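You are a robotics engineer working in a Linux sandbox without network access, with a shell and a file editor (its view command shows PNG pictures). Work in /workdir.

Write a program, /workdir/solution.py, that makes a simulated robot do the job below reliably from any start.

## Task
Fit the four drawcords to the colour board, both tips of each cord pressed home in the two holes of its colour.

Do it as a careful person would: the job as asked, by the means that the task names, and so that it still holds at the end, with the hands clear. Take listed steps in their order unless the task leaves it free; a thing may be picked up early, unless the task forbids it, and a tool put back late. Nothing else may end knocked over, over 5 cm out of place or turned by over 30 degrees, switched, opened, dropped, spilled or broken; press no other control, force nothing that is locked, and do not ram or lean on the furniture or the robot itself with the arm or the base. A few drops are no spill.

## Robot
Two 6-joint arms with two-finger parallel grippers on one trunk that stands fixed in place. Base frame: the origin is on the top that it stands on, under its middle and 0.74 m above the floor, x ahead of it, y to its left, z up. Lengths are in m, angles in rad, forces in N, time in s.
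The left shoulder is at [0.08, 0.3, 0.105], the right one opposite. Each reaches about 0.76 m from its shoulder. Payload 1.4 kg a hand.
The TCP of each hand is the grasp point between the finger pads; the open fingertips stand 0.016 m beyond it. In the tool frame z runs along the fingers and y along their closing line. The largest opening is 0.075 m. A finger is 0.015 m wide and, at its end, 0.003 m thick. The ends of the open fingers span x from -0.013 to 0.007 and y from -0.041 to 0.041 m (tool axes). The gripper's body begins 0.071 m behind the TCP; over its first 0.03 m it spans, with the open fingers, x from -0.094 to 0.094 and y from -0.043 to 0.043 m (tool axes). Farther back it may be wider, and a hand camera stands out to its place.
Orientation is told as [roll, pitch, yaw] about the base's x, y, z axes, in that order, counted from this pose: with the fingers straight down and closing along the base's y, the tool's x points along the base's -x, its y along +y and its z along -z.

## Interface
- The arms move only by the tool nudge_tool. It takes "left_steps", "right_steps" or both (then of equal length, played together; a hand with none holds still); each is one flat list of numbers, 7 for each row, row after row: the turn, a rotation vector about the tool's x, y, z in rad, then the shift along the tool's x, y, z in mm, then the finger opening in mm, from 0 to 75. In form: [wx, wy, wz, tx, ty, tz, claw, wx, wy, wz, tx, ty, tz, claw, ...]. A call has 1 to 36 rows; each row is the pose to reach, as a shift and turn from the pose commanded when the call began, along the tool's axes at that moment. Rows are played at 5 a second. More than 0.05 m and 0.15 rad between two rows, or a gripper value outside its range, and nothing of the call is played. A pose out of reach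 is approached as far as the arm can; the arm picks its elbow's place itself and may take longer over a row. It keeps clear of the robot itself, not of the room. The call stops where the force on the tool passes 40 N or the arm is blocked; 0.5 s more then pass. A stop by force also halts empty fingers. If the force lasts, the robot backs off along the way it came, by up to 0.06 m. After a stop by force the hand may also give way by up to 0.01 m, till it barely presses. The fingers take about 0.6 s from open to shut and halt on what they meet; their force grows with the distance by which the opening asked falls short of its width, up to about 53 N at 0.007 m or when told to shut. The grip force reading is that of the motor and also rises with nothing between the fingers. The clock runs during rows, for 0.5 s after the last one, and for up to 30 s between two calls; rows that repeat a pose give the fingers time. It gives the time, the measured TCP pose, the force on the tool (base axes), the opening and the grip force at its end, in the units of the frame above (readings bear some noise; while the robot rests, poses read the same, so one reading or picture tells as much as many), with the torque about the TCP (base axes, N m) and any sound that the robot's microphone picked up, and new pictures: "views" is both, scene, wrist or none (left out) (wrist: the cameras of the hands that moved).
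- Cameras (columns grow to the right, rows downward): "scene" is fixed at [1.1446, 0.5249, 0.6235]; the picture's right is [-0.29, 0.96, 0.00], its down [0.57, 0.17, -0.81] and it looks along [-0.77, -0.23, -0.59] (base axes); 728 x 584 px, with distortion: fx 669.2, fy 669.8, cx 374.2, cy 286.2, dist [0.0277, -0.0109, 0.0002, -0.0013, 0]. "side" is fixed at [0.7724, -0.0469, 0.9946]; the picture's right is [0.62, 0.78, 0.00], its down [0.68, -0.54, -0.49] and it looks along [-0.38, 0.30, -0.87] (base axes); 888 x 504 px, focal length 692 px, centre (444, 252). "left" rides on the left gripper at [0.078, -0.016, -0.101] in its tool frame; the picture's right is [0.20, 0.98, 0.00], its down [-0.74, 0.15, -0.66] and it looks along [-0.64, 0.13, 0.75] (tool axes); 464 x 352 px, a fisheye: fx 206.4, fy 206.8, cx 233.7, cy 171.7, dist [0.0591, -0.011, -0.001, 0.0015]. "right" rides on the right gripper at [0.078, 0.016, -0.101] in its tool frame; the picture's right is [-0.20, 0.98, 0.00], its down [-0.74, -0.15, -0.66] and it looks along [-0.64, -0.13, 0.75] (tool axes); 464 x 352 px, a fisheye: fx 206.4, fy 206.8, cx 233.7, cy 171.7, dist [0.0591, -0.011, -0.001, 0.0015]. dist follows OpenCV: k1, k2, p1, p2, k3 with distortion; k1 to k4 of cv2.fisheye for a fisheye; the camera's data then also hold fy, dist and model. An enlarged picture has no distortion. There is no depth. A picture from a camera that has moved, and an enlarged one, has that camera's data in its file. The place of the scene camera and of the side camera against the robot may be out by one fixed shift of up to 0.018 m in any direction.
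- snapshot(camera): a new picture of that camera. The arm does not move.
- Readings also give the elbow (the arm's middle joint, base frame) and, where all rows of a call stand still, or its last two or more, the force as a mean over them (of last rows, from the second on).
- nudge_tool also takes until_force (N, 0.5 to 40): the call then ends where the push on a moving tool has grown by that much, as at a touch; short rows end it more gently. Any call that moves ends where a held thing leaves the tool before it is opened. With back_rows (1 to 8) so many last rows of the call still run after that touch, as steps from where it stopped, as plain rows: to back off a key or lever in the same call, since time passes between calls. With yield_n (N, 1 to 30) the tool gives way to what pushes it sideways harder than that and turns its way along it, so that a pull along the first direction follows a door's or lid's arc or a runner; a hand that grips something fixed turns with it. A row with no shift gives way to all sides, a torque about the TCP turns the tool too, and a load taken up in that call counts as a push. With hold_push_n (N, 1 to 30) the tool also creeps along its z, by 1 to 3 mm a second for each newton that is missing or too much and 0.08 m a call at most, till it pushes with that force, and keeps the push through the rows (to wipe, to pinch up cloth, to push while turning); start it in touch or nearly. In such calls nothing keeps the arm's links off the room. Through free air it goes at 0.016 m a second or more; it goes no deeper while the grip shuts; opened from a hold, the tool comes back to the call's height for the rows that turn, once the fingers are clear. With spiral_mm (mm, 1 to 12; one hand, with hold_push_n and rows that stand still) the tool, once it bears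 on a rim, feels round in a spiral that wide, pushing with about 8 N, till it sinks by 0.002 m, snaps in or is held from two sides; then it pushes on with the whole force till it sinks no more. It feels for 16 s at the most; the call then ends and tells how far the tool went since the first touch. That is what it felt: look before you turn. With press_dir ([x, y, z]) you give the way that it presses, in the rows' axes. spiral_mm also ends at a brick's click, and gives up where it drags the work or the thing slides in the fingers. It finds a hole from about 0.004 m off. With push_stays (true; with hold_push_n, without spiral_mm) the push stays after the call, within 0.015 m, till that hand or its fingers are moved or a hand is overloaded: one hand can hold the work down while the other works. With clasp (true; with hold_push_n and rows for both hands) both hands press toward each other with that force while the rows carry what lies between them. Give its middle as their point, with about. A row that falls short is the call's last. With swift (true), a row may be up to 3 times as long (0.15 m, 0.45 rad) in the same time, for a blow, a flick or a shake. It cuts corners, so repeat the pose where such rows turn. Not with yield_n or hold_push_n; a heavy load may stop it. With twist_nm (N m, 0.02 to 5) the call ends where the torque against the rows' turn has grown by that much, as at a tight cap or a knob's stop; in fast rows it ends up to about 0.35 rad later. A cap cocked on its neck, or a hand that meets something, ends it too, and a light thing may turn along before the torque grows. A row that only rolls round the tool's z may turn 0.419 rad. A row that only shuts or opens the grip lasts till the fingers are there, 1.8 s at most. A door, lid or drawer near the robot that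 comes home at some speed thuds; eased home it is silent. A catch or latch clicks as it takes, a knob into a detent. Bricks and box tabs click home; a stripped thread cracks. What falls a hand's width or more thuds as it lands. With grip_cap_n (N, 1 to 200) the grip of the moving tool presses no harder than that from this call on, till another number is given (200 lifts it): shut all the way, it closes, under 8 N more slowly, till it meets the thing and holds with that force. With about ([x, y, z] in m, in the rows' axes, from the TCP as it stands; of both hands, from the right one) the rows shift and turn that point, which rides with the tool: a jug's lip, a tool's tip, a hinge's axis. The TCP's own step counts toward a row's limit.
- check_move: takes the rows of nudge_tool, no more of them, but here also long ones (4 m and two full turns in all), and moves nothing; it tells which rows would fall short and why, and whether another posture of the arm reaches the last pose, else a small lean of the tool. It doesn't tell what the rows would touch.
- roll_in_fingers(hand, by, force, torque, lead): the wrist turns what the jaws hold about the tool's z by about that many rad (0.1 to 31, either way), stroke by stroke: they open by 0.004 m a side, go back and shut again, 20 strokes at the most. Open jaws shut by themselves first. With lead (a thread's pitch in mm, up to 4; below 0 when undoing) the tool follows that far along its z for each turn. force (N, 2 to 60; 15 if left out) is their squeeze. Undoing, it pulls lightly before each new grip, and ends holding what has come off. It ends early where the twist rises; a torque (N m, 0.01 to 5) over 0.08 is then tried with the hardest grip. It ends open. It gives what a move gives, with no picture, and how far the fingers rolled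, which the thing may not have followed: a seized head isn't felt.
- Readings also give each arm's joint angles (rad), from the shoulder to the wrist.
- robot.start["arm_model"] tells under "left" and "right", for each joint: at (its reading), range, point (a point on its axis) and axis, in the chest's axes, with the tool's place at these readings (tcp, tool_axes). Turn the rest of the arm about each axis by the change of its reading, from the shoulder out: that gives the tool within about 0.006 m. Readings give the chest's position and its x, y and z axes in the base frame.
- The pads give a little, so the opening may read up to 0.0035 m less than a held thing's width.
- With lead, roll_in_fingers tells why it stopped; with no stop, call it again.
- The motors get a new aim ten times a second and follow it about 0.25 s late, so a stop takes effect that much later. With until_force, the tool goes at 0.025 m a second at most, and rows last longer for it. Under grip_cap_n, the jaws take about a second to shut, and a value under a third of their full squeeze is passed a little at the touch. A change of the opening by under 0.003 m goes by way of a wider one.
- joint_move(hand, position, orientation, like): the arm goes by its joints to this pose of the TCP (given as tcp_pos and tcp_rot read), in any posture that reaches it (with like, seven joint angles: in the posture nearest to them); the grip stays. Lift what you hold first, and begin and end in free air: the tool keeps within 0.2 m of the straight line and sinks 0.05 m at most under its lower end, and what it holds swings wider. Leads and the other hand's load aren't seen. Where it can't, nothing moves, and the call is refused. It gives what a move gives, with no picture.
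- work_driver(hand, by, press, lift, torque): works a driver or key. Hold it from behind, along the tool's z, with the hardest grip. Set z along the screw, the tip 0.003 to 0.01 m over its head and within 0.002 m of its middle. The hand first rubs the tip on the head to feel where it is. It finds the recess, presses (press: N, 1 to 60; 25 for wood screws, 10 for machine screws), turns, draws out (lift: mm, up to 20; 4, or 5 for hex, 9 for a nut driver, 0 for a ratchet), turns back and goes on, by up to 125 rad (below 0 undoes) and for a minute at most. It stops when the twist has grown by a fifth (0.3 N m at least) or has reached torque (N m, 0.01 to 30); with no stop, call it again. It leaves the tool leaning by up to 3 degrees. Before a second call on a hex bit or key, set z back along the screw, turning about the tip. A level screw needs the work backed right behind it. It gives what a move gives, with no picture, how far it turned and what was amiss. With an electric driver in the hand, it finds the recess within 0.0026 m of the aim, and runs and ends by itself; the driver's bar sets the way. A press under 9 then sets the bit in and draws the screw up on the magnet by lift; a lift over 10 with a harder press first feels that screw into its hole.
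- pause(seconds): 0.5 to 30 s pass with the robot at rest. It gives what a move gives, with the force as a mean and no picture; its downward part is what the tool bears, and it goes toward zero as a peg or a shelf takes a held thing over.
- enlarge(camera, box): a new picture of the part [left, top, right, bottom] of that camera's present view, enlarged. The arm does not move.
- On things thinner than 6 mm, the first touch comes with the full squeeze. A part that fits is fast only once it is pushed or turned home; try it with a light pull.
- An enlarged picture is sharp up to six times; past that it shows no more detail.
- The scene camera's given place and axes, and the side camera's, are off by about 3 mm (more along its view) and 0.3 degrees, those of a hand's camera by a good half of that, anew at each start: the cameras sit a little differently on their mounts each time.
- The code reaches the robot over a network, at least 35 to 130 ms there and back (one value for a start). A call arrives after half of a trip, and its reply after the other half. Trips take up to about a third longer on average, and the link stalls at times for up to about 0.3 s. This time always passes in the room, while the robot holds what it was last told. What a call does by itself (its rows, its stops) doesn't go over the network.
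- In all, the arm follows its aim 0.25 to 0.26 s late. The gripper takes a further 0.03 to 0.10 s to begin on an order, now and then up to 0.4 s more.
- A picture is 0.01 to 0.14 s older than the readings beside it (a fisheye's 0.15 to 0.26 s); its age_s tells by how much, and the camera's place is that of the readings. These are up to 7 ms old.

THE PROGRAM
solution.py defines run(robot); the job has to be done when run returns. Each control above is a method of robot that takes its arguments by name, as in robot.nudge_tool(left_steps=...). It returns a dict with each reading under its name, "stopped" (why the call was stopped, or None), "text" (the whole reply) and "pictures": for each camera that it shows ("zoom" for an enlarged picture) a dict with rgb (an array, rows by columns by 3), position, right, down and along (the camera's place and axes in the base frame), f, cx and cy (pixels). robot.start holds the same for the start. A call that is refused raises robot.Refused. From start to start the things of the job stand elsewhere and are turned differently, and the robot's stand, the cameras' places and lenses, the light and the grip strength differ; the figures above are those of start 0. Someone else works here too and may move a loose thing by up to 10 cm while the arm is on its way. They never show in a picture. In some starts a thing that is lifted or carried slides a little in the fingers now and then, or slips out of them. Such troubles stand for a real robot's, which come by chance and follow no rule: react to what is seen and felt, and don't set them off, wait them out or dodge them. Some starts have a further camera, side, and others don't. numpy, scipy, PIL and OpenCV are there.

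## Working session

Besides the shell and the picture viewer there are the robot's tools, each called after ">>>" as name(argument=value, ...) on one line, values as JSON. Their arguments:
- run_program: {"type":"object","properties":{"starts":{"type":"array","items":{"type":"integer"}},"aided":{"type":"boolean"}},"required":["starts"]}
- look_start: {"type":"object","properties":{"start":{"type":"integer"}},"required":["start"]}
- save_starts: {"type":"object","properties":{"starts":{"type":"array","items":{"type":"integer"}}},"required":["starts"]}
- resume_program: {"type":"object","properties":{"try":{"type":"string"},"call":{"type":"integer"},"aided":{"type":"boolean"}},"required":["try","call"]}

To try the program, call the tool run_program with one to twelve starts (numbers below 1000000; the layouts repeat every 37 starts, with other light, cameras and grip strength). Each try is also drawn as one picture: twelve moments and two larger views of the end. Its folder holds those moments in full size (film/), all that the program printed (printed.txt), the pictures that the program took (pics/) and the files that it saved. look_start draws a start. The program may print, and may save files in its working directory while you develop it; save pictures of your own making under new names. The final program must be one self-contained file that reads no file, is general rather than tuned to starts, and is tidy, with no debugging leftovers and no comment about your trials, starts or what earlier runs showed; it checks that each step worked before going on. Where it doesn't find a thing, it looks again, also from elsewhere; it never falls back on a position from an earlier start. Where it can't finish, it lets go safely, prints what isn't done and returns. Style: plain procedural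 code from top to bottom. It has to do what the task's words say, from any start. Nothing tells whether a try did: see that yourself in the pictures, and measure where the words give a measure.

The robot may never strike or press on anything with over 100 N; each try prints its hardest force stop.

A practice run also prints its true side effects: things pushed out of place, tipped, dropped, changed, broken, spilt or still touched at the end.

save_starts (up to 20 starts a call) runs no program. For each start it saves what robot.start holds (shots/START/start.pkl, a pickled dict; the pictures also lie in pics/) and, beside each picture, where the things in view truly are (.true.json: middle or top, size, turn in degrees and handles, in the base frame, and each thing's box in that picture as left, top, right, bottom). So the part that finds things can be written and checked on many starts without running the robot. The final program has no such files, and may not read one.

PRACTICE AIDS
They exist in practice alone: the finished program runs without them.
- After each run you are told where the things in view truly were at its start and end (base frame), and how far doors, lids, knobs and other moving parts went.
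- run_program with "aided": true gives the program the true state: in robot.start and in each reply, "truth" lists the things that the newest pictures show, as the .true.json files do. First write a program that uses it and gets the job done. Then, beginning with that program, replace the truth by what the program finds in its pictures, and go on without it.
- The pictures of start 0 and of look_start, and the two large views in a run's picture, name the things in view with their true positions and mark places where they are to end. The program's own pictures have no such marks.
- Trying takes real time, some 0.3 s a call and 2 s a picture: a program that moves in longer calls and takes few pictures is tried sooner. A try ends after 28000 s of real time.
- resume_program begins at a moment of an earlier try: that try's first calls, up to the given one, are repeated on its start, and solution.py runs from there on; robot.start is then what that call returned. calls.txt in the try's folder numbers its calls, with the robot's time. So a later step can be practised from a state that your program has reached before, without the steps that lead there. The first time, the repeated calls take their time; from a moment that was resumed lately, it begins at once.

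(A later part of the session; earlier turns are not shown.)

```bash
cd /workdir; cat src/p4_board.py src/p5_move.py
```

```text
# ---------------------------------------------------------------- the board and the calibration

def ring_scores(view, places, step):
    """For each colour, how like a ring of the board the surroundings of each place on a grid are."""
    label = sample(view['label'], project(view, places), 0)
    n = int(.02 / step)
    r = np.hypot(*np.mgrid[-n:n + 1, -n:n + 1]) * step
    inner, outer = r < RING - .001, (r > RING + .002) & (r < .0205)
    kernel = (inner / inner.sum() - outer / outer.sum()).astype(np.float32)
    return [cv2.filter2D((label == k + 1).astype(np.float32), -1, kernel) for k in range(4)]


def search_board(picture):
    """The board's place and turn in the base frame by one picture's own camera data, and a score up to 8."""
    step = .004
    X, Y = np.meshgrid(np.arange(0, .9, step), np.arange(-.3, .9, step), indexing='ij')
    view = make_view(picture, picture['position'], camera_axes(picture))
    scores = ring_scores(view, np.stack([X, Y, X * 0 + BOARD_TOP], -1), step)
    scores = [cv2.GaussianBlur(maximum_filter(s, 3), (3, 3), 0) for s in scores]
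    best = 0, None
    for yaw in np.arange(0, 360, 3) * DEG:
        shifts = np.rint(HOLES @ turn(UP, yaw).T / step).astype(int)
        total = sum(np.roll(scores[k // 2], -shifts[k, :2], (0, 1)) for k in range(8))
        i = total.argmax()
        if total.flat[i] > best[0]:
            best = total.flat[i], np.array([X.flat[i], Y.flat[i], 0, yaw])
    return best


def ring_edges(view, reach):
    """Pixels where a ring's rim meets the white of the board, and the hole of each."""
    radii = RING + np.linspace(-reach, reach, 25)
    spokes = heading(np.arange(40) * np.pi / 20)[:, None] * radii[:, None]
    u = project(view, HOLES[:, None, None] + spokes)
    label, pale = sample(view['label'], u, 0), sample(view['pale'], u, 0)
    white = sample(view['rgb'].min(2).astype(np.float32), u)
    pixels, holes = [], []
    for k, j in zip(*np.nonzero(pale[..., -1])):
        inside = np.nonzero(label[k, j] == k // 2 + 1)[0]
        if len(inside) < 3 or inside[-1] > 20:
            continue
        w = white[k, j]
        low, high = np.median(w[inside]), w[inside[-1]:].max()
        i = inside[0] + np.argmax(w[inside[0]:] > (low + high) / 2)
        if high > 1.6 * low and w[-1] > .8 * high and i > 0 and w[i] > w[i - 1]:
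            share = ((low + high) / 2 - w[i - 1]) / (w[i] - w[i - 1])
            pixels.append(u[k, j, i - 1] * (1 - share) + u[k, j, i] * share)
            holes.append(k)
    return np.array(pixels), np.array(holes, int)


def fit_to_board(view, shift, angle):
    """The camera's pose that puts the rings where the view shows them, or None.

    shift and angle tell how far the view's own pose may be out.
    """
    def moved(x):
        return dict(view, position=view['position'] + x[:3], axes=rotation(x[3:6]) @ view['axes'])

    def misses(x, directions, holes):
        position, directions = view['position'] + x[:3], directions @ rotation(x[3:6]).T
        distance = (BOARD_TOP - position[2]) / directions[:, 2]
        return position + directions * distance[:, None] - HOLES[holes], distance

    def prior(x):
        return np.r_[x[:3] / shift, x[3:6] / angle, x[6] / .5]

    def rim_misses(x):
        miss, distance = misses(x, directions, holes)
        return np.r_[((np.linalg.norm(miss, axis=1) - RING) * view['f'] / distance - x[6]) / .3, prior(x)]

    x = np.zeros(7)
    if shift > .005:
        X, Y = np.meshgrid(*[np.arange(-.14, .14, .002)] * 2)
        places = np.stack([X, Y, X * 0 + BOARD_TOP], -1)
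        scores = ring_scores(view, places, .002)
        near = [scores[k // 2] * (np.linalg.norm(places - HOLES[k], axis=2) < .04) for k in range(8)]
        holes = [k for k in range(8) if near[k].max() > .5]
        if len(holes) < 3:
            return None
        directions = unit(places.reshape(-1, 3)[[near[k].argmax() for k in holes]] - view['position'])
        x = least_squares(lambda x: np.r_[misses(x, directions, holes)[0].ravel() / .0015, prior(x)],
                          x, loss='soft_l1', x_scale=.01).x
    for reach in (.006, .004):
        pixels, holes = ring_edges(moved(x), reach)
        if len(holes) < 30:
            return None
        directions = rays(view, pixels)
        fit = least_squares(rim_misses, x, loss='cauchy', x_scale=.01)
        x = fit.x
    good = abs(rim_misses(x)[:-7]) < 2.5
    if (np.bincount(holes[good], minlength=8) > 10).sum() < 3 or good.mean() < .6:
        return None
    return dict(moved(x), covariance=np.linalg.inv(fit.jac.T @ fit.jac)[:6, :6])


def calibrate():
    """Fit the joints' offsets, the board's pose and the camera's mount to all sights of the board.

    Gives how far each sight is from that fit, in standard deviations.
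    """
    spread = np.r_[.01, .02, .02, [.06] * 3, [.03] * 3, .003, .003, .05, [.002] * 3, [.004] * 3, .004]
    q, slack, positions, axes, weights = map(np.array, zip(*S.sights))

    def misfit(x):
        p, R = camera_pose(q, slack, x)
        miss = np.c_[p - positions, rotvec(R @ axes.transpose(0, 2, 1))]
        return np.r_[x / spread, apply(weights, miss).ravel()]

    fit = least_squares(misfit, S.calibration, x_scale=.01, loss='soft_l1', f_scale=2)
    S.calibration = fit.x
    return np.linalg.norm(fit.fun[len(spread):].reshape(-1, 6), axis=1)


def hand_view(rough=False):
    """A view from the hand's camera. Where it shows the board, it refines the calibration and S.error.

    S.error is how far the TCP truly lies from where the calibration puts it in this posture.
    """
    if (abs(S.command - S.q) > 2.5 * LAG).any():
        play([], rest=3)
    picture = dict(S.robot.snapshot(camera='left')['pictures']['left'], camera='left')
    view = make_view(picture, *camera_pose(S.q, S.slack))
    fitted = fit_to_board(view, *((.02, .1) if rough else (.004, .02)))
    S.error = np.zeros(3)
    if fitted is None:
        return dict(view, doubt=.002)
    covariance = fitted['covariance']
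    if all(abs(sight[0] - S.q).max() > .05 for sight in S.sights):
        weight = np.linalg.cholesky(np.linalg.inv(.3 * covariance + np.diag([.0004] * 3 + [.002] * 3) ** 2)).T
        S.sights.append((S.q, S.slack, fitted['position'], fitted['axes'], weight))
        calibrate()
    position, axes = camera_pose(S.q, S.slack)
    model = np.diag([.001] * 3 + [.003] * 3) ** 2
    x = model @ np.linalg.solve(model + covariance, np.r_[fitted['position'] - position, rotvec(fitted['axes'] @ axes.T)])
    S.error = x[:3] + np.cross(x[3:], hand()[0] - position)
    return dict(view, position=position + x[:3], axes=rotation(x[3:]) @ axes, doubt=.0005)


def fixed_views():
    """New views from the fixed cameras; each is placed by the board as soon as it shows enough of it."""
    for camera in ('scene', 'side'):
        if camera not in S.robot.start['pictures']:
            continue
        picture = dict(S.robot.snapshot(camera=camera)['pictures'][camera], camera=camera, doubt=.0005)
        if camera in S.fixed:
            S.fixed[camera] = make_view(picture, S.fixed[camera]['position'], S.fixed[camera]['axes'])
            continue
        axes = turn(UP, S.board[3])
        view = make_view(picture, (picture['position'] - S.board[:3]) @ axes, axes.T @ camera_axes(picture))
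        view = fit_to_board(view, .03, .03)
        zoom = view and enlarged(view, UP * BOARD_TOP, .11)
        fitted = zoom and fit_to_board(zoom, .005, .005)
        if fitted and np.trace(fitted['covariance'][3:, 3:]) < .003 ** 2:
            S.fixed[camera] = dict(view, position=fitted['position'], axes=fitted['axes'] @ zoom['axes'].T @ view['axes'])
    return list(S.fixed.values())


# ---------------------------------------------------------------- the table and what stands on it

def table_grid():
    X, Y = np.meshgrid(*[np.arange(-MAP_HALF, MAP_HALF, MAP_STEP)] * 2, indexing='ij')
    return np.stack([X, Y, X * 0], -1)


def cell(chart, places):
    i = np.clip(np.rint((places[..., :2] + MAP_HALF) / MAP_STEP).astype(int), 0, len(chart) - 1)
    return chart[i[..., 0], i[..., 1]]


def distance_to(mask):
    return cv2.distanceTransform((~mask).astype(np.uint8), cv2.DIST_L2, 5) * MAP_STEP


def surface(places):
    return BOARD_TOP * (abs(places[..., :2]) < BOARD_HALF).all(-1)


def chart_table(views):
    """Chart the heights to keep above: whatever is not seen to be bare table counts as tall."""
    places = table_grid()
    board = (abs(places[..., :2]) < BOARD_HALF + .003).all(-1)
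    around = (abs(places[..., :2]) < BOARD_HALF + .1).all(-1) & ~board
    bare = brown = 0
    for view in views:
        u = project(view, places)
        rgb = np.stack([sample(cv2.blur(view['rgb'][..., i], (2, 2)), u, 0) for i in range(3)], -1) + 1.
        known = around & sample(view['pale'], u, 0)
        if known.sum() > 500:
            ratio = np.log(rgb / np.median(rgb[known], 0))
            bare = bare + ((abs(ratio.mean(2)) < .3) & (np.ptp(ratio, axis=2) < .12))
            brown = brown + ((ratio.mean(2) > -.9) & (ratio[..., 0] - ratio[..., 2] > .25) & (sample(view['label'], u, 0) == 0))
    free = (bare >= 2) & (bare > brown) | board
    solid = distance_to(distance_to(free) > .022) <= .022
    solid = distance_to(distance_to(solid) > .04) > .04
    S.open_table = distance_to(solid) - distance_to(~solid)
    S.heights = np.where(S.open_table < .012, TALL, BOARD_TOP * board)


def hand_points(opening):
    """Points on the fingers, the gripper's body, the wrist and the camera, in tool axes."""
    fingers = [[x, side * (opening / 2 + share * thick), z] for x, z, thick in FINGER for side in (-1, 1) for share in (0, 1)]
    body = np.stack(combinations([-.094, -.06, -.025, .008], [-.04, 0, .04], [-.071, -.101]), 1)
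    wrist = np.stack(combinations([-.08, -.01], [-.03, .03], [-.135, -.17, -.2]), 1)
    cube = np.stack(combinations([-.0125, .0125], [-.0125, .0125], [-.019, .004]), 1) @ S.mount[1].T + S.mount[0]
    bracket = np.linspace([.01, 0, -.14], cube.mean(0), 5)
    return np.concatenate([fingers, body, wrist, cube, bracket])


def arch(a, b):
    """Points along a cord that stands between two places."""
    rise = np.sqrt(max(CORD_LENGTH ** 2 / 4 - .8 * np.sum((a - b) ** 2) / 2, 1e-4))
    t = np.linspace(0, np.pi, 15)[:, None]
    return (a + b) / 2 + (a - b) / 2 * np.cos(t) + UP * rise * np.sin(t)


def standing_cords(but=None):
    """Points along the cords that stand on the board."""
    points = [np.full((1, 3), 9.)]
    for colour in range(4):
        ends = [HOLES[k] + UP * .02 for k in (2 * colour, 2 * colour + 1) if k in S.seated]
        if ends and colour != but:
            points.append(arch(ends[0], ends[1] if len(ends) == 2 else ends[0] * [1, .3, 1]))
    return np.concatenate(points)


def clearances(p, R, opening, but=None, hanging=0.):
    """For tool poses: the gap to everything rigid (the fingertips may touch), and how deep the hand is among cords."""
    local = hand_points(opening)
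    points = p[:, None] + local @ R.transpose(0, 2, 1)
    gaps = points[..., 2] - cell(S.heights, points)
    rigid = np.where(local[:, 2] > .007, gaps + .02 * (gaps > -.002), gaps).min(1)
    for k in S.seated:
        offset = points - HOLES[k]
        offset[..., 2] = np.maximum(offset[..., 2] - .022, 0)
        rigid = np.minimum(rigid, np.linalg.norm(offset, axis=2).min(1) - .007)
    if hanging:
        points = np.concatenate([points, p[:, None] - UP * np.linspace(0, hanging, 6)[:, None]], 1)
    nearest = cKDTree(standing_cords(but)).query(points, distance_upper_bound=.03)[0].min(1)
    return rigid, np.maximum(.03 - nearest, 0)


# ---------------------------------------------------------------- moving

def note(reply):
    S.reply, S.q = reply, np.array(reply['left_joint angles'])[JOINTS]
    S.slack = np.tanh((S.command[0] - S.q[0]) / .003)
    S.snapped = S.snapped or any('snap' in line or 'click' in line for line in reply['text'].split('\n') if line.startswith('heard'))


def play(waypoints, pace=1., rest=2):
    """Command the motors through these angles and rest there. Tells whether the arm went all the way."""
    path, last = [], S.command
    for q in waypoints:
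        p, R, _, _ = chain(np.linspace(last, q, 9))
        rows = max(8 * np.linalg.norm(np.diff(p, axis=0), axis=1).max() / .04,
                   8 * np.linalg.norm(rotvec(R[1:] @ R[:-1].transpose(0, 2, 1)), axis=1).max() / .135,
                   abs(q - last).max() / .15)
        path += list(np.linspace(last, q, int(rows / pace) + 2)[1:])
        last = q
    path += [last] * rest
    for i in range(0, len(path), 36):
        part = np.array(path[i:i + 36])
        p0, R0, _, _ = chain(S.command)
        p, R, _, _ = chain(part)
        rows = np.c_[rotvec(R0.T @ R), (p - p0) @ R0 * 1000, np.full(len(part), S.opening * 1000)]
        S.command = part[-1]
        note(S.robot.nudge_tool(left_steps=rows.ravel().tolist()))
        if S.reply['stopped'] or 'out of reach' in S.reply['text']:
            S.command, S.adrift = S.q, True
            return False
    return True


def go(waypoints, pace=1., rest=2):
    """Bring the motors through these angles, leading each by as much as it trails in that direction."""
    commands, last, command = [], S.q, S.command
    for q in waypoints:
        step = q - last
        command = np.where(abs(step) > .0012, q + np.where(step > 0, S.lag[0], S.lag[1]), command + step)
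        commands.append(command)
        last = q
    if not play(commands, pace, rest):
        return False
    lag = np.clip(S.command - S.q, -2 * LAG, 2 * LAG)
    S.lag += .25 * (lag - S.lag) * np.array([step > .01, step < -.01]) * (rest > 1)
    return True


def straight(p, R, pace=.5, rest=2):
    p0, R0 = hand()
    t = np.linspace(0, 1, int(np.linalg.norm(p - p0) / .02) + 2)[1:, None]
    return go(within_range(motor_angles(p0 + (p - p0) * t, rotation(rotvec(R @ R0.T) * t) @ R0)), pace, rest)


def within_range(q):
    return np.clip(q, *S.range.T)


def resync():
    """After a stop the commanded pose is unknown; a move by joints to where the arm stands sets it anew."""
    p, R, _, _ = chain(S.q)
    try:
        reply = S.robot.joint_move(hand='left', position=p.tolist(), like=S.reply['left_joint angles'],
                                   orientation=Rotation.from_matrix(R @ np.diag([-1., 1, -1])).as_euler('xyz').tolist())
    except S.robot.Refused:
        return
    S.command, S.adrift = S.q, bool(reply['stopped'])
    note(reply)


def travel(goal, hanging=0., but=None, pace=1.):
    """Go to these motor angles by the lowest way that clears everything, with a cord hanging below if any."""
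    p, R = tool_pose(np.array([S.q, goal]))
    corners = [p.mean(0), [p[1, 0] - .03, p[0, 1], p[:, 2].max()], [p[0, 0] - .03, p[1, 1], p[:, 2].max()]]
    options = []
    for level in (0, .1, .14, .18, .22, .26, .3):
        ends = within_range(motor_angles(p + UP * np.maximum(level - p[:, 2:], 0), R))
        bends = [ends.mean(0)] + [within_range(motor_angles(np.maximum(corner, [-9, -9, level]), tool_pose(ends.mean(0))[1]))
                                  for corner in corners]
        for k, bend in enumerate(bends if level else bends[:1]):
            vias = [S.q, ends[0], bend, ends[1], goal]
            path = np.concatenate([np.linspace(a, b, n)[1:] for a, b, n in zip(vias, vias[1:], (5, 13, 13, 5))])[:-1]
            places, axes = tool_pose(path)
            rigid, among = clearances(places, axes, S.opening, but, hanging)
            dragging = np.maximum(hanging - places[1:, 2], 0) * np.linalg.norm(np.diff(places[:, :2], axis=0), axis=1)
            cost = 10 * np.maximum(.025 - rigid, 0).sum() + among.sum() + 30 * dragging.sum() + .1 * level + .02 * (k > 0)
            options.append((cost, vias))
    vias = min(options, key=lambda option: option[0])[1]
    arrived = go([q for q in vias[1:-1] if min(abs(q - S.q).max(), abs(q - goal).max()) > .02] + [goal], pace, 3)
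    if S.adrift and clearances(*(a[None] for a in hand()), S.opening)[0][0] > .015:
        resync()
    return arrived


def set_fingers(opening):
    S.opening = opening
    play([], rest=4)
    return S.reply['left_opening']
```

```bash
cd /workdir; cat src/p6_tips.py src/p7_start.py
```

```text
# ---------------------------------------------------------------- finding tips

def outlines():
    """A tip's outline, shrunk and grown a little, for each whole degree between its axis and the sight line."""
    slant = np.arange(91)[:, None, None] * DEG
    normal = np.arange(72)[:, None] * 5 * DEG
    along = (PROFILE[:, 0] - BODY_MIDDLE) * np.sin(slant) * np.cos(normal)
    support = (along + PROFILE[:, 1] * np.hypot(np.cos(slant) * np.cos(normal), np.sin(normal))).max(2)
    around = np.arange(-14, 15) * np.interp(slant, [20 * DEG, 40 * DEG], [360 / 29, 11]) * DEG
    facing = np.maximum(np.cos(normal - around), 1e-6)
    radii = [((support[..., None] + offset) / facing).min(1) for offset in (-.0009, .0009)]
    return [r[..., None] * heading(around[:, 0])[..., :2] for r in radii]


INSIDE, OUTSIDE = outlines()


def colour_mask(view, colour):
    """Where the view shows this colour, apart from the marks printed on the board and the tips seated in it."""
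    mask = (view['label'] == colour + 1).astype(np.float32)
    a, b = HOLES[2 * colour], HOLES[2 * colour + 1]
    rim = heading(np.arange(24) * 15 * DEG) * (RING + .001)
    bar = np.array([.0022, 0, 0])
    shapes = [a + rim, b + rim, np.array([a + bar, b + bar, b - bar, a - bar])]
    shapes += [np.r_[HOLES[k] + rim / 2, HOLES[k] + rim * .45 + UP * .023] for k in S.seated if k // 2 == colour]
    for shape in shapes:
        cv2.fillPoly(mask, [cv2.convexHull(np.rint(project(view, shape) * 8).astype(np.int32))], 0, shift=3)
    return mask


def blurred(view, image, place, width):
    sigma = max(.4, width * view['f'] / np.linalg.norm(place - view['position']))
    return cv2.GaussianBlur(image.astype(np.float32), (0, 0), sigma)


def silhouette(view, own, pale, centres, axes):
    """For poses of a tip: how much of the outline the view contradicts, and how much it confirms."""
    middle = centres + BODY_MIDDLE * axes
    sight = unit(middle - view['position'])
    across = unit(np.cross(sight, axes))
    plane = np.stack([np.cross(across, sight), across], 1)
    slant = np.rint(np.arccos(np.minimum(abs((sight * axes).sum(1)), 1)) / DEG).astype(int)
    stub = centres[:, None] + axes[:, None] * np.array([[-.0185], [-.02], [-.022]])
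    inside = project(view, np.concatenate([middle[:, None] + INSIDE[slant] @ plane, stub], 1))
    outside = project(view, middle[:, None] + OUTSIDE[slant] @ plane)
    return sample(pale, inside).mean(1) + sample(own, outside).mean(1), sample(own, inside).mean(1)


def ground_gap(centres, axes):
    """How far tips in these poses are above the table or the board; a pin may be in a hole."""
    flat = np.sqrt(np.maximum(1 - axes[..., 2] ** 2, 0))
    gaps = [centres[..., 2] + along * axes[..., 2] - radius * flat - surface(centres + along * axes)
            for along, radius in ((PIN_END - .001, .002), (SHOULDER, .006), (-.008, .006), (-.016, .0036))]
    pins = centres + (PIN_END - .004) * axes
    in_hole = np.linalg.norm(pins[..., None, :2] - HOLES[:, :2], axis=-1).min(-1) < .003
    gaps[0] = np.where(in_hole, np.maximum(gaps[0], 0), gaps[0])
    return np.min(gaps, 0)


def resting(centres, axes):
    """A cost for tips that float or sink in, and a slight one for any that do not lie flat."""
    gap = ground_gap(centres, axes)
    return .1 * np.log1p((gap / np.where(gap < 0, .001, .003)) ** 2) + .02 * np.log1p((axes[:, 2] / .15) ** 2)


def dangling(centres, axes):
    """A cost for tips whose pins do not point down."""
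    return .3 * (1 + axes[:, 2])


def near_to(centre, axis, shift=.003, angle=.15):
    """A cost for tips that are far from a given pose."""
    return lambda centres, axes: .03 * (np.log1p((((centres - centre) / shift) ** 2).sum(1)) + (((axes - axis) / angle) ** 2).sum(1))


def fit_tip(views, colour, centre, axis=None, prior=None):
    """The pose of a tip near a place that suits the views best, by a shrinking random search.

    Each view may be out by about its 'doubt'; that shift is searched for as well.
    """
    random = np.random.default_rng(0)
    images = [(v, blurred(v, colour_mask(v, colour), centre, .0006), blurred(v, v['pale'], centre, .0006)) for v in views]
    shifts = np.zeros((len(views), 3))
    axes = unit(random.normal(size=(600, 3)))
    if axis is None:
        axes[::2] = unit(axes[::2] * [1, 1, 0])
        centres = centre - BODY_MIDDLE * axes
    else:
        centres = centre + .002 * random.normal(size=(600, 3)) + axis * random.uniform(-.012, .012, (600, 1))
        axes = unit(axis + .15 * random.random((600, 1)) * axes)
    for step in np.geomspace(1.5, .05, 20):
        wrong, right = np.transpose([silhouette(*image, centres + shift, axes) for image, shift in zip(images, shifts)], (1, 0, 2))
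        cost = (wrong - .3 * right).sum(0) + (prior(centres, axes) if prior else 0)
        best = np.argsort(cost)[:12]
        tip = SimpleNamespace(colour=colour, radius=TIP_RADIUS, centre=centres[best[0]], axis=axes[best[0]], cost=cost[best[0]],
                              wrong=wrong[:, best[0]], right=right[:, best[0]], views=views, shifts=shifts)
        for i, image in enumerate(images if step < .8 and len(images) > 1 else []):
            doubt = views[i]['doubt']
            tries = shifts[i] + np.linspace(0, .7 * doubt, 40)[:, None] * random.normal(size=(40, 3))
            wrong, right = silhouette(*image, tip.centre + tries, np.tile(tip.axis, (40, 1)))
            shifts[i] = tries[np.argmin(wrong - .3 * right + .03 * ((tries / doubt) ** 2).sum(1))]
        middles, axes = (centres + BODY_MIDDLE * axes)[best], axes[best]
        parent = random.integers(len(best), size=240)
        size = step * random.uniform(.2, 1, (240, 1))
        flip = np.where(random.random((240, 1)) < .2 * (axis is None), -1, 1)
        axes = np.r_[axes, unit(flip * axes[parent] + .25 * size * random.normal(size=(240, 3)))]
        centres = np.r_[middles, middles[parent] + .002 * size * random.normal(size=(240, 3))] - BODY_MIDDLE * axes
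    return tip


def convincing(tip):
    shown = tip.right > .4
    return tip.right.max() > .55 and tip.wrong[shown].mean() < .3 and tip.wrong.max() < .6


def seen_in_depth(tip):
    """Whether two views show the tip from directions far enough apart to fix its pose."""
    sights = np.array([unit(v['position'] - tip.centre) for v, right in zip(tip.views, tip.right) if right > .5])
    return len(sights) > 1 and (sights @ sights.T).min() < np.cos(25 * DEG)


def find_tips(views, colour, places, prior=resting):
    """Loose tips of a colour whose bodies lie at or near some of these places, the clearest first."""
    for k in S.seated:
        places = places[np.linalg.norm(places - HOLES[k] - UP * .012, axis=1) > .013]
    middle, score, tips = np.median(places, 0), 0, []
    for view in views:
        own = colour_mask(view, colour)
        blobs = blurred(view, own - .3 * view['pale'], middle, .003) - .6 * blurred(view, own, middle, .011)
        score = score + sample(blobs, project(view, places))
    places, score = places[score > .25], score[score > .25]
    for _ in range(6):
        if not len(score):
            break
        place = places[score.argmax()]
        tip = fit_tip(views, colour, place, prior=prior)
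        if convincing(tip) and all(np.linalg.norm(tip.centre - t.centre) > .011 for t in tips):
            tips.append(tip)
        keep = np.linalg.norm(places - place, axis=1) > .016
        places, score = places[keep], score[keep]
    return sorted(tips, key=lambda t: t.cost)


# ---------------------------------------------------------------- getting to know the place

def find_board():
    """Search the fixed cameras' pictures for the board; lift and swing the arm aside if it is hidden."""
    for swing in (0, .7, -.7):
        if swing:
            play([within_range(np.array([swing, -.1, 1.6, 1., np.pi / 2, 0]))])
        cameras = [c for c in ('scene', 'side', 'left') if c in S.robot.start['pictures']]
        for camera in cameras:
            score, S.board = search_board(S.robot.snapshot(camera=camera)['pictures'][camera])
            if score > 4.5:
                return True
    return False


def survey():
    """Look at the board from all round, which calibrates the arm, and chart the table from those views."""
    p, R = hand()
    go([within_range(motor_angles(p + UP * .06, turn(R[:, 1], -.3) @ R))], rest=0)
    sights = []
    for ahead, aside, height, azimuth, lean in ((-.03, 0, .17, 0, 15), (-.08, -.13, .17, -45, 15), (-.03, 0, .14, 65, -50),
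                                                (.06, 0, .14, 65, -35), (.05, .05, .14, 5, 20), (.03, .1, .16, -50, -50),
                                                (-.03, .01, .14, -75, -50), (.05, -.05, .13, -45, 25), (-.1, 0, .2, 0, 35)):
        out = outward(np.zeros(3))
        pose = turn(UP, out) @ [ahead, aside, height], leaning(out + azimuth * DEG, lean * DEG)
        go([within_range(motor_angles(*pose))], rest=4)
        sights.append((hand_view(rough=True), S.q, S.slack))
        if len(sights) == 2:
            views = fixed_views()
    while len(S.sights) > 5 and calibrate().max() > 7:
        del S.sights[calibrate().argmax()]
    D_say('survey', len(S.sights), calibrate().round(1), mm(S.calibration))  #D
    for view, q, slack in sights:
        position, axes = camera_pose(q, slack)
        views.append(dict(view, position=position, axes=axes))
    chart_table(views + fixed_views())
    return len(S.sights) >= 5


def begin(robot):
    S.robot, S.opening, S.adrift, S.snapped = robot, OPEN, False, False
    S.calibration, S.sights, S.fixed, S.seated = np.zeros(19), [], {}, set()
    S.lag, S.error = np.array([LAG, -LAG]), np.zeros(3)
    S.lying, S.failed = [np.zeros((0, 3))] * 4, []
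    load_arm(robot.start)
```

```bash
cd /workdir; cat src/p8_task.py
```

```text
# ---------------------------------------------------------------- looking for a cord

def free_holes(colour):
    return [k for k in (2 * colour, 2 * colour + 1) if k not in S.seated]


def standing_place(hole):
    """Where a cord's second tip is to stand until it is fitted to this hole."""
    return HOLES[hole] * [1, .5, 1]


def places_round(place, reach, heights, step=.003):
    span = np.arange(-reach, reach + step / 2, step)
    return np.stack(combinations(place[0] + span, place[1] + span, np.arange(*heights, step)), 1)


def close_views(place, radius):
    """Enlarged views of a place from the fixed cameras and, if it is near, from the hand's."""
    views = list(S.fixed.values())
    if np.linalg.norm(camera_pose(S.q)[0] - place) < .33:
        views.append(hand_view())
    return [zoom for zoom in (enlarged(view, place, radius) for view in views) if zoom]


def viewpoint(place, earlier=()):
    """Motor angles from which the hand's camera looks down on a place, from a side not yet used."""
    azimuth, lean, distance = combinations(np.arange(-90, 91, 15) * DEG, np.r_[-60:-25:10, 0:35:10] * DEG, [.22, .27, .32])
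    R = leaning(outward(place) + azimuth, lean)
    sight = R @ unit(np.array([-.45, .1, .89]))
    p = place - sight * distance[:, None] - R @ S.mount[0]
    q = motor_angles(p, R)
    rigid, among = clearances(p, R, S.opening)
    cost = 10 * (spare(q) < .04) + 10 * (rigid < .04) + 60 * among + 3 * distance + sight[:, 2] + .1 * abs(q - S.q).sum(1)
    for position in earlier:
        cost += 15 * np.maximum(sight @ unit(place - position) - .8, 0)
    return within_range(q[cost.argmin()])


def stand_back(aside=0.):
    """Draw the arm up and back, out of the cameras' way."""
    out = outward(np.zeros(3))
    travel(within_range(motor_angles(turn(UP, out) @ [-.13, aside, .23], leaning(out + 3 * aside, 25 * DEG))))


def chart_cords(views):
    """Add to S.lying the places where these views show the cords that have no tip in the board."""
    places = table_grid()[S.open_table > -.01]
    places[:, 2] = surface(places) + CORD_RADIUS
    offsets = abs(places[:, None, :2] - HOLES[:, :2])
    printed = (np.linalg.norm(offsets, axis=2) < RING + .004) | (offsets < [.005, .045]).all(2) & (abs(places[:, 1:2]) < .045)
    places = places[~printed.any(1)]
    for view in views:
        near = places[np.linalg.norm(places - view['position'], axis=1) < (.4 if view['camera'] == 'left' else 9)]
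        pixels = project(view, near)
        for colour in range(4):
            if len(free_holes(colour)) == 2:
                S.lying[colour] = np.r_[S.lying[colour], near[sample(colour_mask(view, colour), pixels, 0) > 0]]


def overview(aside=0.):
    stand_back(aside)
    views = fixed_views() + [hand_view()]
    S.lying = [np.zeros((0, 3))] * 4
    chart_cords(views)
    D_chart()  #D
    return views


def other_cords(colour):
    return np.concatenate([np.full((1, 3), 9.)] + [points for k, points in enumerate(S.lying) if k != colour])


def lies_on_board(colour):
    points = S.lying[colour]
    return len(np.unique(points[(abs(points[:, :2]) < BOARD_HALF - .005).all(1)], axis=0)) > 8


def examine(colour, place):
    """The loose tips of a colour round a place, looked at from more sides until their poses are sure."""
    places = places_round(place, .06, (.006, .09))
    height = places[:, 2] - surface(places)
    views, tips = [], []
    for look in range(4):
        views = [view for view in views if view['camera'] == 'left']
        if look:
            travel(viewpoint(place, [view['position'] for view in views]))
        views += close_views(place, .07)
        tips = find_tips(views, colour, places[(height > .002) & (height < (.032 if look < 2 else .09))]) if views else []
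        tips = [tip for tip in tips if ground_gap(tip.centre, tip.axis) < .007] or tips
        D_tips('examine', views, tips)  #D
        sure = [tip for tip in tips if seen_in_depth(tip) or (tip.centre[2] < .009 and abs(tip.axis[2]) < .2 and len(free_holes(colour)) == 2)]
        if sure or (look and not tips):
            return sure
    return tips


def locate(colour, views):
    """The loose tips of a cord: by these views, then with the arm out of the way on either side, then from all round."""
    table = table_grid()[S.open_table > -.03]
    table[:, 2] = surface(table) + TIP_RADIUS
    axes = turn(UP, outward(np.zeros(3)))
    spots = [axes @ [*xy, 0] for xy in ((0, 0), (-.1, -.2), (.15, -.1), (.22, .1), (0, .2), (-.15, -.05))]
    for attempt in range(3 + len(spots)):
        if attempt > 2:
            travel(viewpoint(spots[attempt - 3]))
            views = [hand_view()]
            chart_cords(views)
        elif attempt:
            views = overview(.13 * (-1) ** attempt)
        found = []
        for view in views:
            if view['camera'] != 'left':
                found += find_tips([view], colour, table)
            elif not found:
                found += find_tips([view], colour, table[np.linalg.norm(table - view['position'], axis=1) < .35])
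        found.sort(key=lambda tip: tip.cost)
        D_tips('rough', [], found)  #D
        for _ in range(2):
            group = [tip.centre for tip in found if np.linalg.norm(tip.centre - found[0].centre) < .07]
            tips = examine(colour, np.mean(group, 0)) if group else []
            if tips:
                return tips[:len(free_holes(colour))]
            found = [tip for tip in found if np.linalg.norm(tip.centre - found[0].centre) >= .07]
    return []


# ---------------------------------------------------------------- gripping

def tool_axes(azimuth):
    """Tool axes all round from an azimuth, at all leans, with the closing line level or tilted; and that tilt."""
    turns, lean, tilt = combinations(np.arange(0, 360, 10) * DEG, np.arange(-50, 51, 5) * DEG, np.arange(-30, 31, 10) * DEG)
    return turn(UP, azimuth + turns) @ turn([1, 0, 0], tilt) @ turn([0, 1, 0], -lean) @ np.diag([-1., 1, -1]), tilt


def slant_of(axis):
    """The angle from the fingers to an axis in tool axes; positive where it runs off away from the camera."""
    return np.arctan2(-axis[..., 0], axis[..., 2])


def grip_place(thing, R):
    """The TCP that puts the pads on the back of a tip's straight part, or on a cord, the fingertips just off the ground."""
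    along = np.interp(abs(slant_of(thing.axis @ R)), np.array([34, 39, 55, 70]) * DEG, [-.006, -.0085, -.0085, -.003])
    p = thing.centre + (thing.radius == TIP_RADIUS) * along[..., None] * thing.axis - R @ PAD
    corners = [(p + R @ [x, side * thing.radius, .0155])[..., 2] for x in (-.005, .0055) for side in (-1, 1)]
    return p + UP * np.clip(surface(thing.centre) + .0005 - np.min(corners, 0), 0, .012)[..., None]


def grips(thing, slants):
    """Reachable, clear tool poses that take a tip or a piece of cord between the pads, each with a cost."""
    standing = thing.axis[2] < -.5
    R, tilt = tool_axes(np.arctan2(thing.axis[1], thing.axis[0]))
    slant, skew = slant_of(thing.axis @ R), np.arcsin(np.minimum(abs(R[:, :, 1] @ thing.axis), 1))
    p = grip_place(thing, R)
    back = -R[:, :, 2] if standing else np.tile(UP, (len(R), 1))
    room = np.minimum(spare(motor_angles(p, R)), spare(motor_angles(p + .035 * back, R)))
    cost = 6 * skew ** 2 + (.3 if standing else 3) * tilt ** 2 + np.maximum(.2 - room, 0)
    keep = (slant > slants[0]) & (slant < slants[1]) & (skew < (22 if standing else 11) * DEG) & (room > .03)
    p, R, back, slant, cost = p[keep], R[keep], back[keep], slant[keep], cost[keep]
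    if not keep.any():
        return []
    for distance in (0, .018, .035):
        rigid, among = clearances(p + distance * back, R, OPEN, thing.colour if standing else None)
        cost += np.where(rigid > .0015, 30 * np.maximum(.005 - rigid, 0) + 5 * among, np.inf)
    own = S.lying[thing.colour]
    aside = np.linalg.norm(np.cross(own - thing.centre, thing.axis), axis=1) > 2 * thing.radius + .008
    clutter = np.r_[own[aside], other_cords(thing.colour)]
    jaws = np.stack(combinations([-.002, .006], np.linspace(-.015, .015, 7), [.014]), 1)
    gap = cKDTree(clutter).query(p[:, None] + jaws @ R.transpose(0, 2, 1))[0].min(1)
    cost += 300 * np.maximum(.005 - gap, 0)
    for place, axes in S.failed:
        cost += .5 * (np.linalg.norm(p - place, axis=1) < .015) * (np.linalg.norm(rotvec(R @ axes.T), axis=1) < .25)
    return [SimpleNamespace(thing=thing, p=p[i], R=R[i], back=back[i], slant=slant[i], cost=cost[i])
            for i in np.nonzero(np.isfinite(cost))[0]]


def fitting_grip(tips):
    """The best grip from which one of these tips can go straight into a hole, or None."""
    colour = tips[0].colour
    options = [grip for tip in tips for grip in grips(tip, (17 * DEG, 44 * DEG))]
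    for grip in options:
        grip.cost += 4 * (grip.slant - 32 * DEG) ** 2
    if len(free_holes(colour)) == 1:
        axis = np.array([-np.sin(32 * DEG), 0, np.cos(32 * DEG)])
        pose = seating_pose(SimpleNamespace(centre=PAD + .006 * axis, axis=axis), free_holes(colour)[0])
        for grip in options if pose else []:
            grip.cost += .15 * np.linalg.norm(rotvec(grip.R @ pose.R.T))
    return min((grip for grip in options if grip.cost < 1.2), key=lambda grip: grip.cost, default=None)


def take(grip):
    """Go to a grip, look once more, and close the fingers. Gives what is held, in tool axes, or None."""
    thing, R = grip.thing, grip.R
    S.opening = OPEN
    if not travel(motor_angles(grip.p + .035 * grip.back, R), but=thing.colour if thing.axis[2] < -.5 else None):
        return None
    if thing.radius == TIP_RADIUS:
        stay = near_to(thing.centre, thing.axis)
        views = close_views(thing.centre, .03)
        again = views and fit_tip(views, thing.colour, thing.centre, thing.axis, lambda c, a: stay(c, a) + resting(c, a))
        D_tips('again', views, [again] if views else [])  #D
        if not views or not convincing(again) or np.linalg.norm(again.centre - thing.centre) > .012 or again.axis @ thing.axis < .96:
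            return None
        thing = again
        thing.centre = again.centre + again.shifts[-1] * (views[-1]['camera'] == 'left') - S.error
    p = grip_place(thing, R)
    low = thing.centre[2] - surface(thing.centre) < .009
    straight(p + .014 * grip.back, R)
    straight(p - UP * .004 * low, R, .25)
    D_state('down', p)  #D
    width = set_fingers(0)
    D_state('shut', p)  #D
    if abs(width - 2 * thing.radius + .001) > .0024:
        let_go(grip.back)
        return None
    tcp, R = hand()
    if low:
        tcp[2] = p[2]
    return SimpleNamespace(colour=thing.colour, centre=(thing.centre - tcp) @ R * [1, 0, 1],
                           axis=unit(thing.axis @ R * [1, 0, 1]), width=width)


def still_held(held):
    return abs(S.reply['left_opening'] - held.width) < .002


def ease():
    play([S.q + S.lag.mean(0)], .5)


def let_go(back):
    """Ease off, open the fingers a little and draw them away."""
    ease()
    set_fingers(OPEN)
    p, R = hand()
    straight(p + .06 * back, R)


def lift(height):
    p, R = hand()
    straight(p * [1, 1, 0] + UP * height, R, .7, 0)


# ---------------------------------------------------------------- laying a cord where its tips can be gripped

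def cord_pieces(tip):
    """Straight pieces of the cord that lies by this tip, flat on the table."""
    points = S.lying[tip.colour]
    distance = np.linalg.norm(points - tip.centre, axis=1)
    points = points[(distance > .06) & (distance < .16) & (abs(points[:, :2]) > BOARD_HALF + .02).any(1)]
    pieces = []
    for point in points:
        near = points[np.linalg.norm(points - point, axis=1) < .012]
        if len(near) < 7 or any(np.linalg.norm(piece.centre - point) < .012 for piece in pieces):
            continue
        spread, axes = np.linalg.eigh(np.cov(near.T))
        if spread[2] > 5 * spread[1] and np.linalg.norm(near.mean(0) - point) < .003:
            pieces.append(SimpleNamespace(colour=tip.colour, centre=near.mean(0), axis=axes[:, 2], radius=CORD_RADIUS))
    return pieces


def lay_out(grip, tips):
    """A turn and a shift that bring a gripped cord onto free table with a tip easy to grip, and their cost; or None."""
    tip = grip.thing if grip.thing.radius == TIP_RADIUS else tips[0]
    span = np.arange(-.27, .28, .015)
    x, y, azimuth = combinations(span, span, np.arange(-90, 91, 15) * DEG)
    goal = np.c_[x, y, x * 0 + TIP_RADIUS]
    cost = azimuth ** 2 * .3 + np.hypot(x, y)
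    azimuth = azimuth + outward(goal)
    R = turn(UP, azimuth - np.arctan2(tip.axis[1], tip.axis[0]))
    shift = goal - R @ (tip.centre * [1, 1, 0] + UP * (TIP_RADIUS + surface(grip.thing.centre)))
    later = spare(motor_angles(goal + UP * .004, leaning(azimuth, 50 * DEG + 0 * azimuth)))
    cost += 3 * np.maximum(.25 - later, 0) + (later < .05)
    room = [spare(motor_angles(R @ grip.p + shift + UP * height, R @ grip.R)) for height in (0, .1)]
    cost += np.maximum(.2 - np.min(room, 0), 0)
    patch = np.stack(combinations(np.arange(-.15, .041, .019), np.arange(-.025, .026, .0125), [0]), 1)
    patch = goal[:, None] + patch @ turn(UP, azimuth).transpose(0, 2, 1)
    others = np.array([other.centre for other in tips]) @ R.transpose(0, 2, 1) + shift[:, None]
    patch = np.concatenate([patch, others, (R @ grip.p + shift)[:, None]], 1)
    keep = (np.min(room, 0) > .03) & (cell(S.open_table, patch).min(1) > .03)
    keep &= (abs(patch[..., :2]) > BOARD_HALF + .025).any(2).all(1)
    keep &= y * np.sin(outward(np.zeros(3))) < 0
    if not keep.any():
        return None
    cost = cost[keep] + 30 * np.maximum(.035 - cKDTree(other_cords(tip.colour)).query(patch[keep])[0].min(1), 0)
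    i = cost.argmin()
    return SimpleNamespace(grip=grip, R=R[keep][i], shift=shift[keep][i], cost=cost[i] + grip.cost)


def lay_down(plan, held, tips):
    """Carry a gripped cord, let its hanging tips land and draw the rest out flat from there."""
    grip = plan.grip
    p, R = plan.R @ grip.p + plan.shift, plan.R @ grip.R
    hanging = [plan.R @ tip.centre + plan.shift for tip in tips if tip is not grip.thing]
    away = (np.mean(hanging, 0) - p) * [1, 1, 0] if hanging else -.03 * plan.R @ grip.thing.axis * [1, 1, 0]
    away += .03 * unit(away)
    reach = .2 if grip.thing.radius == TIP_RADIUS else .13
    lift(.22)
    travel(within_range(motor_angles(p + away + UP * .21, R)), .2, pace=.7)
    if still_held(held):
        t = np.linspace(0, np.pi / 2, 9)[:, None]
        go(within_range(motor_angles(p + away * (1 - np.sin(t)) + UP * (.002 + reach * (1 - t / t[-1])), R)), .5)
    let_go(UP)
    D_shot('laid', p, .16)  #D


def shift_cord(tips):
    """Move a whole cord, by a tip or else by the cord itself. Tells whether a way to do so was found."""
    options = []
    for thing in tips + cord_pieces(tips[0]):
        for slants in ((30 * DEG, 150 * DEG), (-150 * DEG, -30 * DEG)):
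            found = grips(thing, slants)
            for grip in found:
                grip.cost += .5 * (1 + grip.R[2, 2]) + .4 * (thing.radius == CORD_RADIUS)
            options += sorted(found, key=lambda grip: grip.cost)[:1]
    options.sort(key=lambda grip: grip.cost)
    plans = [plan for plan in (lay_out(grip, tips) for grip in options[:10]) if plan]
    if not plans:
        return False
    plan = min(plans, key=lambda plan: plan.cost)
    D_say('shift by', plan.grip.thing.radius, mm(plan.grip.p), np.round(plan.grip.R[:, 2], 2), 'to', mm(plan.R @ plan.grip.p + plan.shift), round(rotvec(plan.R)[2] / DEG), 'cost', round(plan.grip.cost, 2), round(plan.cost, 2))  #D
    held = take(plan.grip)
    if held:
        lay_down(plan, held, tips)
    else:
        S.failed.append((plan.grip.p, plan.grip.R))
    return True


# ---------------------------------------------------------------- fitting a tip

def pin_of(held):
    return held.centre + PIN_END * held.axis


def pin_place(held):
    p, R = hand()
    return p + S.error + R @ pin_of(held)


def bring_pin(held, place, R, pace=.4, rest=2):
    return straight(place - S.error - R @ pin_of(held), R, pace, rest)


def seating_pose(held, hole, before=None):
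    """The tool's axes for pressing a held tip into a hole, or None. Stays near the given axes if any."""
    slant = slant_of(held.axis)
    azimuths, slack = combinations(np.arange(-180, 180, 5) * DEG, np.array([0, 1.5, 3, 5]) * DEG)
    R = leaning(azimuths, np.sign(slant) * slack - slant)
    p = HOLES[hole] - UP * (PIN_END - SHOULDER) - R @ pin_of(held)
    room = np.minimum(spare(motor_angles(p, R)), spare(motor_angles(p + UP * .06, R)) + .03)
    rigid, among = clearances(p, R, OPEN, hole // 2)
    cost = 100 * np.maximum(.004 - rigid, 0) + 10 * among + 2 * slack + 20 * slack ** 2 + np.maximum(.25 - room, 0)
    cost += .3 * R[:, 0, 1] ** 2
    if before is not None:
        cost += .2 * np.linalg.norm(rotvec(R @ before.T), axis=1)
    cost[(room < .03) | (rigid < -.003)] = np.inf
    i = cost.argmin()
    return SimpleNamespace(R=R[i], cost=cost[i]) if np.isfinite(cost[i]) else None


def land_free_tip(held, side):
    """Carry a cord in by one tip and stand the hanging one on the board. Gives the hole for the held tip and the tool's axes.

    side tells on which side of the closing line the other tip lay.
    """
    holes = free_holes(held.colour)
    poses = [seating_pose(held, hole) for hole in holes]
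    if not all(poses):
        return None, None
    first = int(side * poses[0].R[1, 1] * HOLES[holes[0], 1] > 0)
    above, R = standing_place(holes[first]) + UP * .16, poses[first].R
    lift(.22)
    travel(within_range(motor_angles(above - R @ pin_of(held), R)), .17, pace=.7)
    play([], rest=4)
    if not still_held(held):
        return None, None
    here = pin_place(held)
    views = close_views(here * [1, 0, 1] - UP * .1, .11)
    tips = find_tips(views, held.colour, places_round(here, .1, (.034, here[2] - .03), .004), dangling) if views else []
    D_tips('hanging', views, tips)  #D
    D_shot('hanging', here - UP * .05, .13)  #D
    tips = [tip for tip in tips if seen_in_depth(tip)]
    offset = pin_of(tips[0]) - here if tips else R[:, 1] * np.sign(side) * .045 - UP * .115
    first = int(offset[1] * HOLES[holes[0], 1] > 0)
    spot, R = standing_place(holes[1 - first]), poses[first].R
    offset = R @ hand()[1].T @ offset
    bring_pin(held, spot - offset + UP * .02, R)
    bring_pin(held, spot - offset - UP * .03, R, rest=0)
    return holes[first], R


def push(held, place, R, force):
    """Send the pin to a depth of its own length under a place, and push on by a force. Gives how far down it is."""
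    home = motor_angles(place - UP * (PIN_END - SHOULDER) - S.error - R @ pin_of(held), R)
    p, axes, _, _ = chain(home + errors().offset)
    per_newton = -jacobian(home + errors().offset, p + axes @ pin_of(held))[2] / STIFFNESS
    play([home + S.trail + force * per_newton], .15)
    return BOARD_TOP - pin_place(held)[2]


def aim(held, place, R, heights):
    """Bring the pin down over a place, correcting on the way until it is there."""
    for height in heights:
        bring_pin(held, place + UP * height, R)
        if height < .005 and np.linalg.norm((pin_place(held) - place)[:2]) < .0008:
            break
    S.trail = np.clip(S.command - S.q, -1.5 * LAG, 1.5 * LAG)


def look_in_hand(held):
    """Measure how the tip sits in the fingers, given how far out its pin stands. Tells whether it is seen there."""
    p, R = hand()
    views = close_views(p + R @ held.centre, .03)
    p, R = hand()
    p = p + S.error
    stay, pin = near_to(p + R @ held.centre, R @ held.axis, .003, .1), pin_place(held)

    def between_pads(centres, axes):
        misses = (centres - p) @ R[:, 1] / .0012, axes @ R[:, 1] / .03, (centres[:, 2] + PIN_END * axes[:, 2] - pin[2]) / .0015
        return stay(centres, axes) + .03 * sum(miss ** 2 for miss in misses)

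    tip = fit_tip(views, held.colour, p + R @ held.centre, R @ held.axis, between_pads)
    D_tips('in hand', views, [tip], (held, p, R))  #D
    if tip.right.max() < .2 or tip.wrong.max() > .5:
        return False
    held.centre, held.axis = (tip.centre - p) @ R, tip.axis @ R
    return True


def feel_board(held, place, R):
    """Touch the board with the pin, which tells how far out the pin stands."""
    aim(held, place, R, (.01,))
    for _ in range(2):
        depth = push(held, place, R, 5)
        D_say('touch', mm(depth), S.reply['left_force'])  #D
        held.centre = held.centre + (UP * (depth - GIVE)) @ R
        if depth < .007:
            break
    bring_pin(held, place + UP * .006, R)


def press_home(held, hole, R, offsets):
    """Try the pin at these offsets from where the hole is seen; once it sinks in, press till it snaps."""
    S.snapped = False
    for k, offset in enumerate(offsets):
        place = HOLES[hole] + offset
        if k == 0:
            bring_pin(held, place + UP * .008, R)
            hand_view()
        aim(held, place, R, (.006, .004, .003, .003, .003))
        D_pin('aim', held, hole)  #D
        for force in (5, 12, 18, 25):
            depth = push(held, place, R, force)
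            D_pin(f'press {force}', held, hole)  #D
            if S.snapped or depth < GIVE + .0015:
                break
        if S.snapped or not still_held(held) or depth > GIVE + .0015:
            break
        bring_pin(held, place + UP * .005, R, rest=0)
    return S.snapped


def seat(held, hole, R):
    """Seat a tip that is held near its hole; looks and feels anew after a miss."""
    beside = HOLES[hole] * [1, .6, 1] - R[:, 2] * [.02, .02, 0]
    ring = heading(np.arange(6) * 60 * DEG)
    for offsets in ([0], [0, *ring * .0022], [0, *ring * .004]):
        bring_pin(held, beside + UP * .015, R)
        if not still_held(held):
            return False
        feel_board(held, beside, R)
        pose = still_held(held) and look_in_hand(held) and seating_pose(held, hole, R)
        if not pose:
            return False
        R = pose.R
        D_say('seating', hole, np.round(R[:, 2], 2), round(pose.cost, 2))  #D
        if press_home(held, hole, R, offsets):
            S.seated.add(hole)
            return True
        ease()
        bring_pin(held, pin_place(held) * [1, 1, 0] + UP * (BOARD_TOP + .012), R)
    return False


def fit_first(grip, tips):
    """Pick up a cord by one tip and seat that tip, with the other left standing by its own hole."""
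    held = take(grip)
    if held is None:
        return False
    own = S.lying[held.colour]
    own = np.r_[own[np.linalg.norm(own - grip.thing.centre, axis=1) < .15], [tip.centre for tip in tips]]
    hole, R = land_free_tip(held, (own.mean(0) - grip.thing.centre) @ grip.R[:, 1])
    seated = hole is not None and seat(held, hole, R)
    plan = not seated and still_held(held) and lay_out(grip, tips)
    if plan:
        lay_down(plan, held, tips)
    else:
        let_go(-hand()[1][:, 2])
    if seated:
        S.lying[held.colour] = own[:0]
    return seated


def stand_up(held, hole):
    """Set a cord's second tip down by its hole as nearly upright as the grip allows, and let go."""
    place = standing_place(hole)
    before = hand()[1]
    R, _ = tool_axes(0.)
    p = place + UP * .002 - R @ pin_of(held)
    rigid, among = clearances(p, R, OPEN, held.colour)
    cost = 4 * (1 + (R @ held.axis)[:, 2]) + 10 * among + .2 * np.linalg.norm(rotvec(R @ before.T), axis=1)
    i = np.argmin(cost + 10 * (rigid < .002) + 10 * (spare(motor_angles(p, R)) < .04))
    D_say('stand up', np.round(R[i] @ held.axis, 2), np.round(R[i][:, 2], 2), round(cost[i], 2))  #D
    swing_to(held, place + UP * .02, R[i])
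    bring_pin(held, place, R[i])
    let_go(-R[i][:, 2])


def swing_to(held, place, R):
    """Take a tip whose cord is fast at the other end to a place, never far from that end."""
    p, before = hand()
    height = max(p[2] + .015, BOARD_TOP + .045)
    straight(p * [1, 1, 0] + UP * height, before, .6, 0)
    t = np.linspace(0, 1, 9)[1:, None]
    start, goal = hand()[0], place - S.error - R @ pin_of(held)
    axes = tool_pose(S.q + (within_range(motor_angles(goal, R)) - S.q) * t)[1]
    rise = min(.03, .03 * np.linalg.norm(rotvec(R @ before.T)))
    go(within_range(motor_angles(start + (goal - start) * t + UP * rise * np.sin(np.pi * t), axes)), .6)


def fit_second(tip):
    """Seat a cord's second tip, or stand it up first if it cannot be gripped for that. Tells whether a grip was found."""
    hole = free_holes(tip.colour)[0]
    grip = fitting_grip([tip])
    if grip is None:
        options = grips(tip, (-125 * DEG, 125 * DEG))
        grip = min(options, key=lambda grip: grip.cost + abs(abs(grip.slant) - 30 * DEG), default=None)
    if grip is None:
        return False
    D_say('grip', round(grip.slant / DEG), round(grip.cost, 2), np.round(grip.R[:, 2], 2))  #D
    held = take(grip)
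    pose = held and seating_pose(held, hole, grip.R)
    if pose:
        swing_to(held, standing_place(hole) + UP * .02, pose.R)
    if pose and seat(held, hole, pose.R):
        let_go(-hand()[1][:, 2])
        return True
    S.failed.append((grip.p, grip.R))
    if held and still_held(held):
        stand_up(held, hole)
    elif held:
        let_go(-hand()[1][:, 2])
    return True


# ---------------------------------------------------------------- the job

def fit_cord(colour):
    """Work on one cord until both its tips are in, or until no way is left."""
    misses, hand_near = 0, False
    for _ in range(12):
        holes = free_holes(colour)
        if not holes:
            return
        tips = examine(colour, standing_place(holes[0]) + UP * .015)[:1] if len(holes) == 1 and hand_near else []
        if not tips:
            views = overview()
            in_the_way = [other for other in range(4) if other != colour and len(holes) == 2 and lies_on_board(other)]
            others = locate(in_the_way[0], views) if in_the_way else []
            if others and shift_cord(others):
                continue
            tips = locate(colour, views)
        if not tips:
            return
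        if len(holes) == 1:
            hand_near = fit_second(tips[0])
            if not hand_near:
                return
            continue
        grip = fitting_grip(tips) if misses < 2 else None
        if grip:
            D_say('grip', round(grip.slant / DEG), round(grip.cost, 2), np.round(grip.R[:, 2], 2))  #D
            hand_near = fit_first(grip, tips)
            D_shot('first')  #D
            if not hand_near:
                misses += 1
                S.failed.append((grip.p, grip.R))
        elif shift_cord(tips):
            misses = 0
        else:
            return


def check_board():
    """Look at every tip that was heard to snap in; one that is seen not to be home counts as loose again."""
    stand_back()
    views = close_views(UP * .03, .11)
    for hole in sorted(S.seated) if views else []:
        S.seated.remove(hole)
        home = HOLES[hole] + UP * SHOULDER
        tip = fit_tip(views, hole // 2, home, -UP, near_to(home, -UP, .003, .05))
        D_tips(f'check {hole}', views, [tip])  #D
        if tip.wrong.max() < .5 and np.linalg.norm(tip.centre - home) < .004:
            S.seated.add(hole)


def run(robot):
    begin(robot)
    if not find_board() or not survey():
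        print('Not done: the colour board was not found, no cord is fitted.')
        return
    # The hand leans toward the board's green end when it presses, so the far colours go first.
    for _ in range(3):
        for colour in (3, 2, 1, 0):
            fit_cord(colour)
        check_board()
        if len(S.seated) == len(HOLES):
            print('Done: all four cords are fitted.')
            return
    for colour, name in enumerate(COLOURS):
        if free_holes(colour):
            print(f'Not done: {len(free_holes(colour))} of the {name} cord\'s tips are not in the board.')
```

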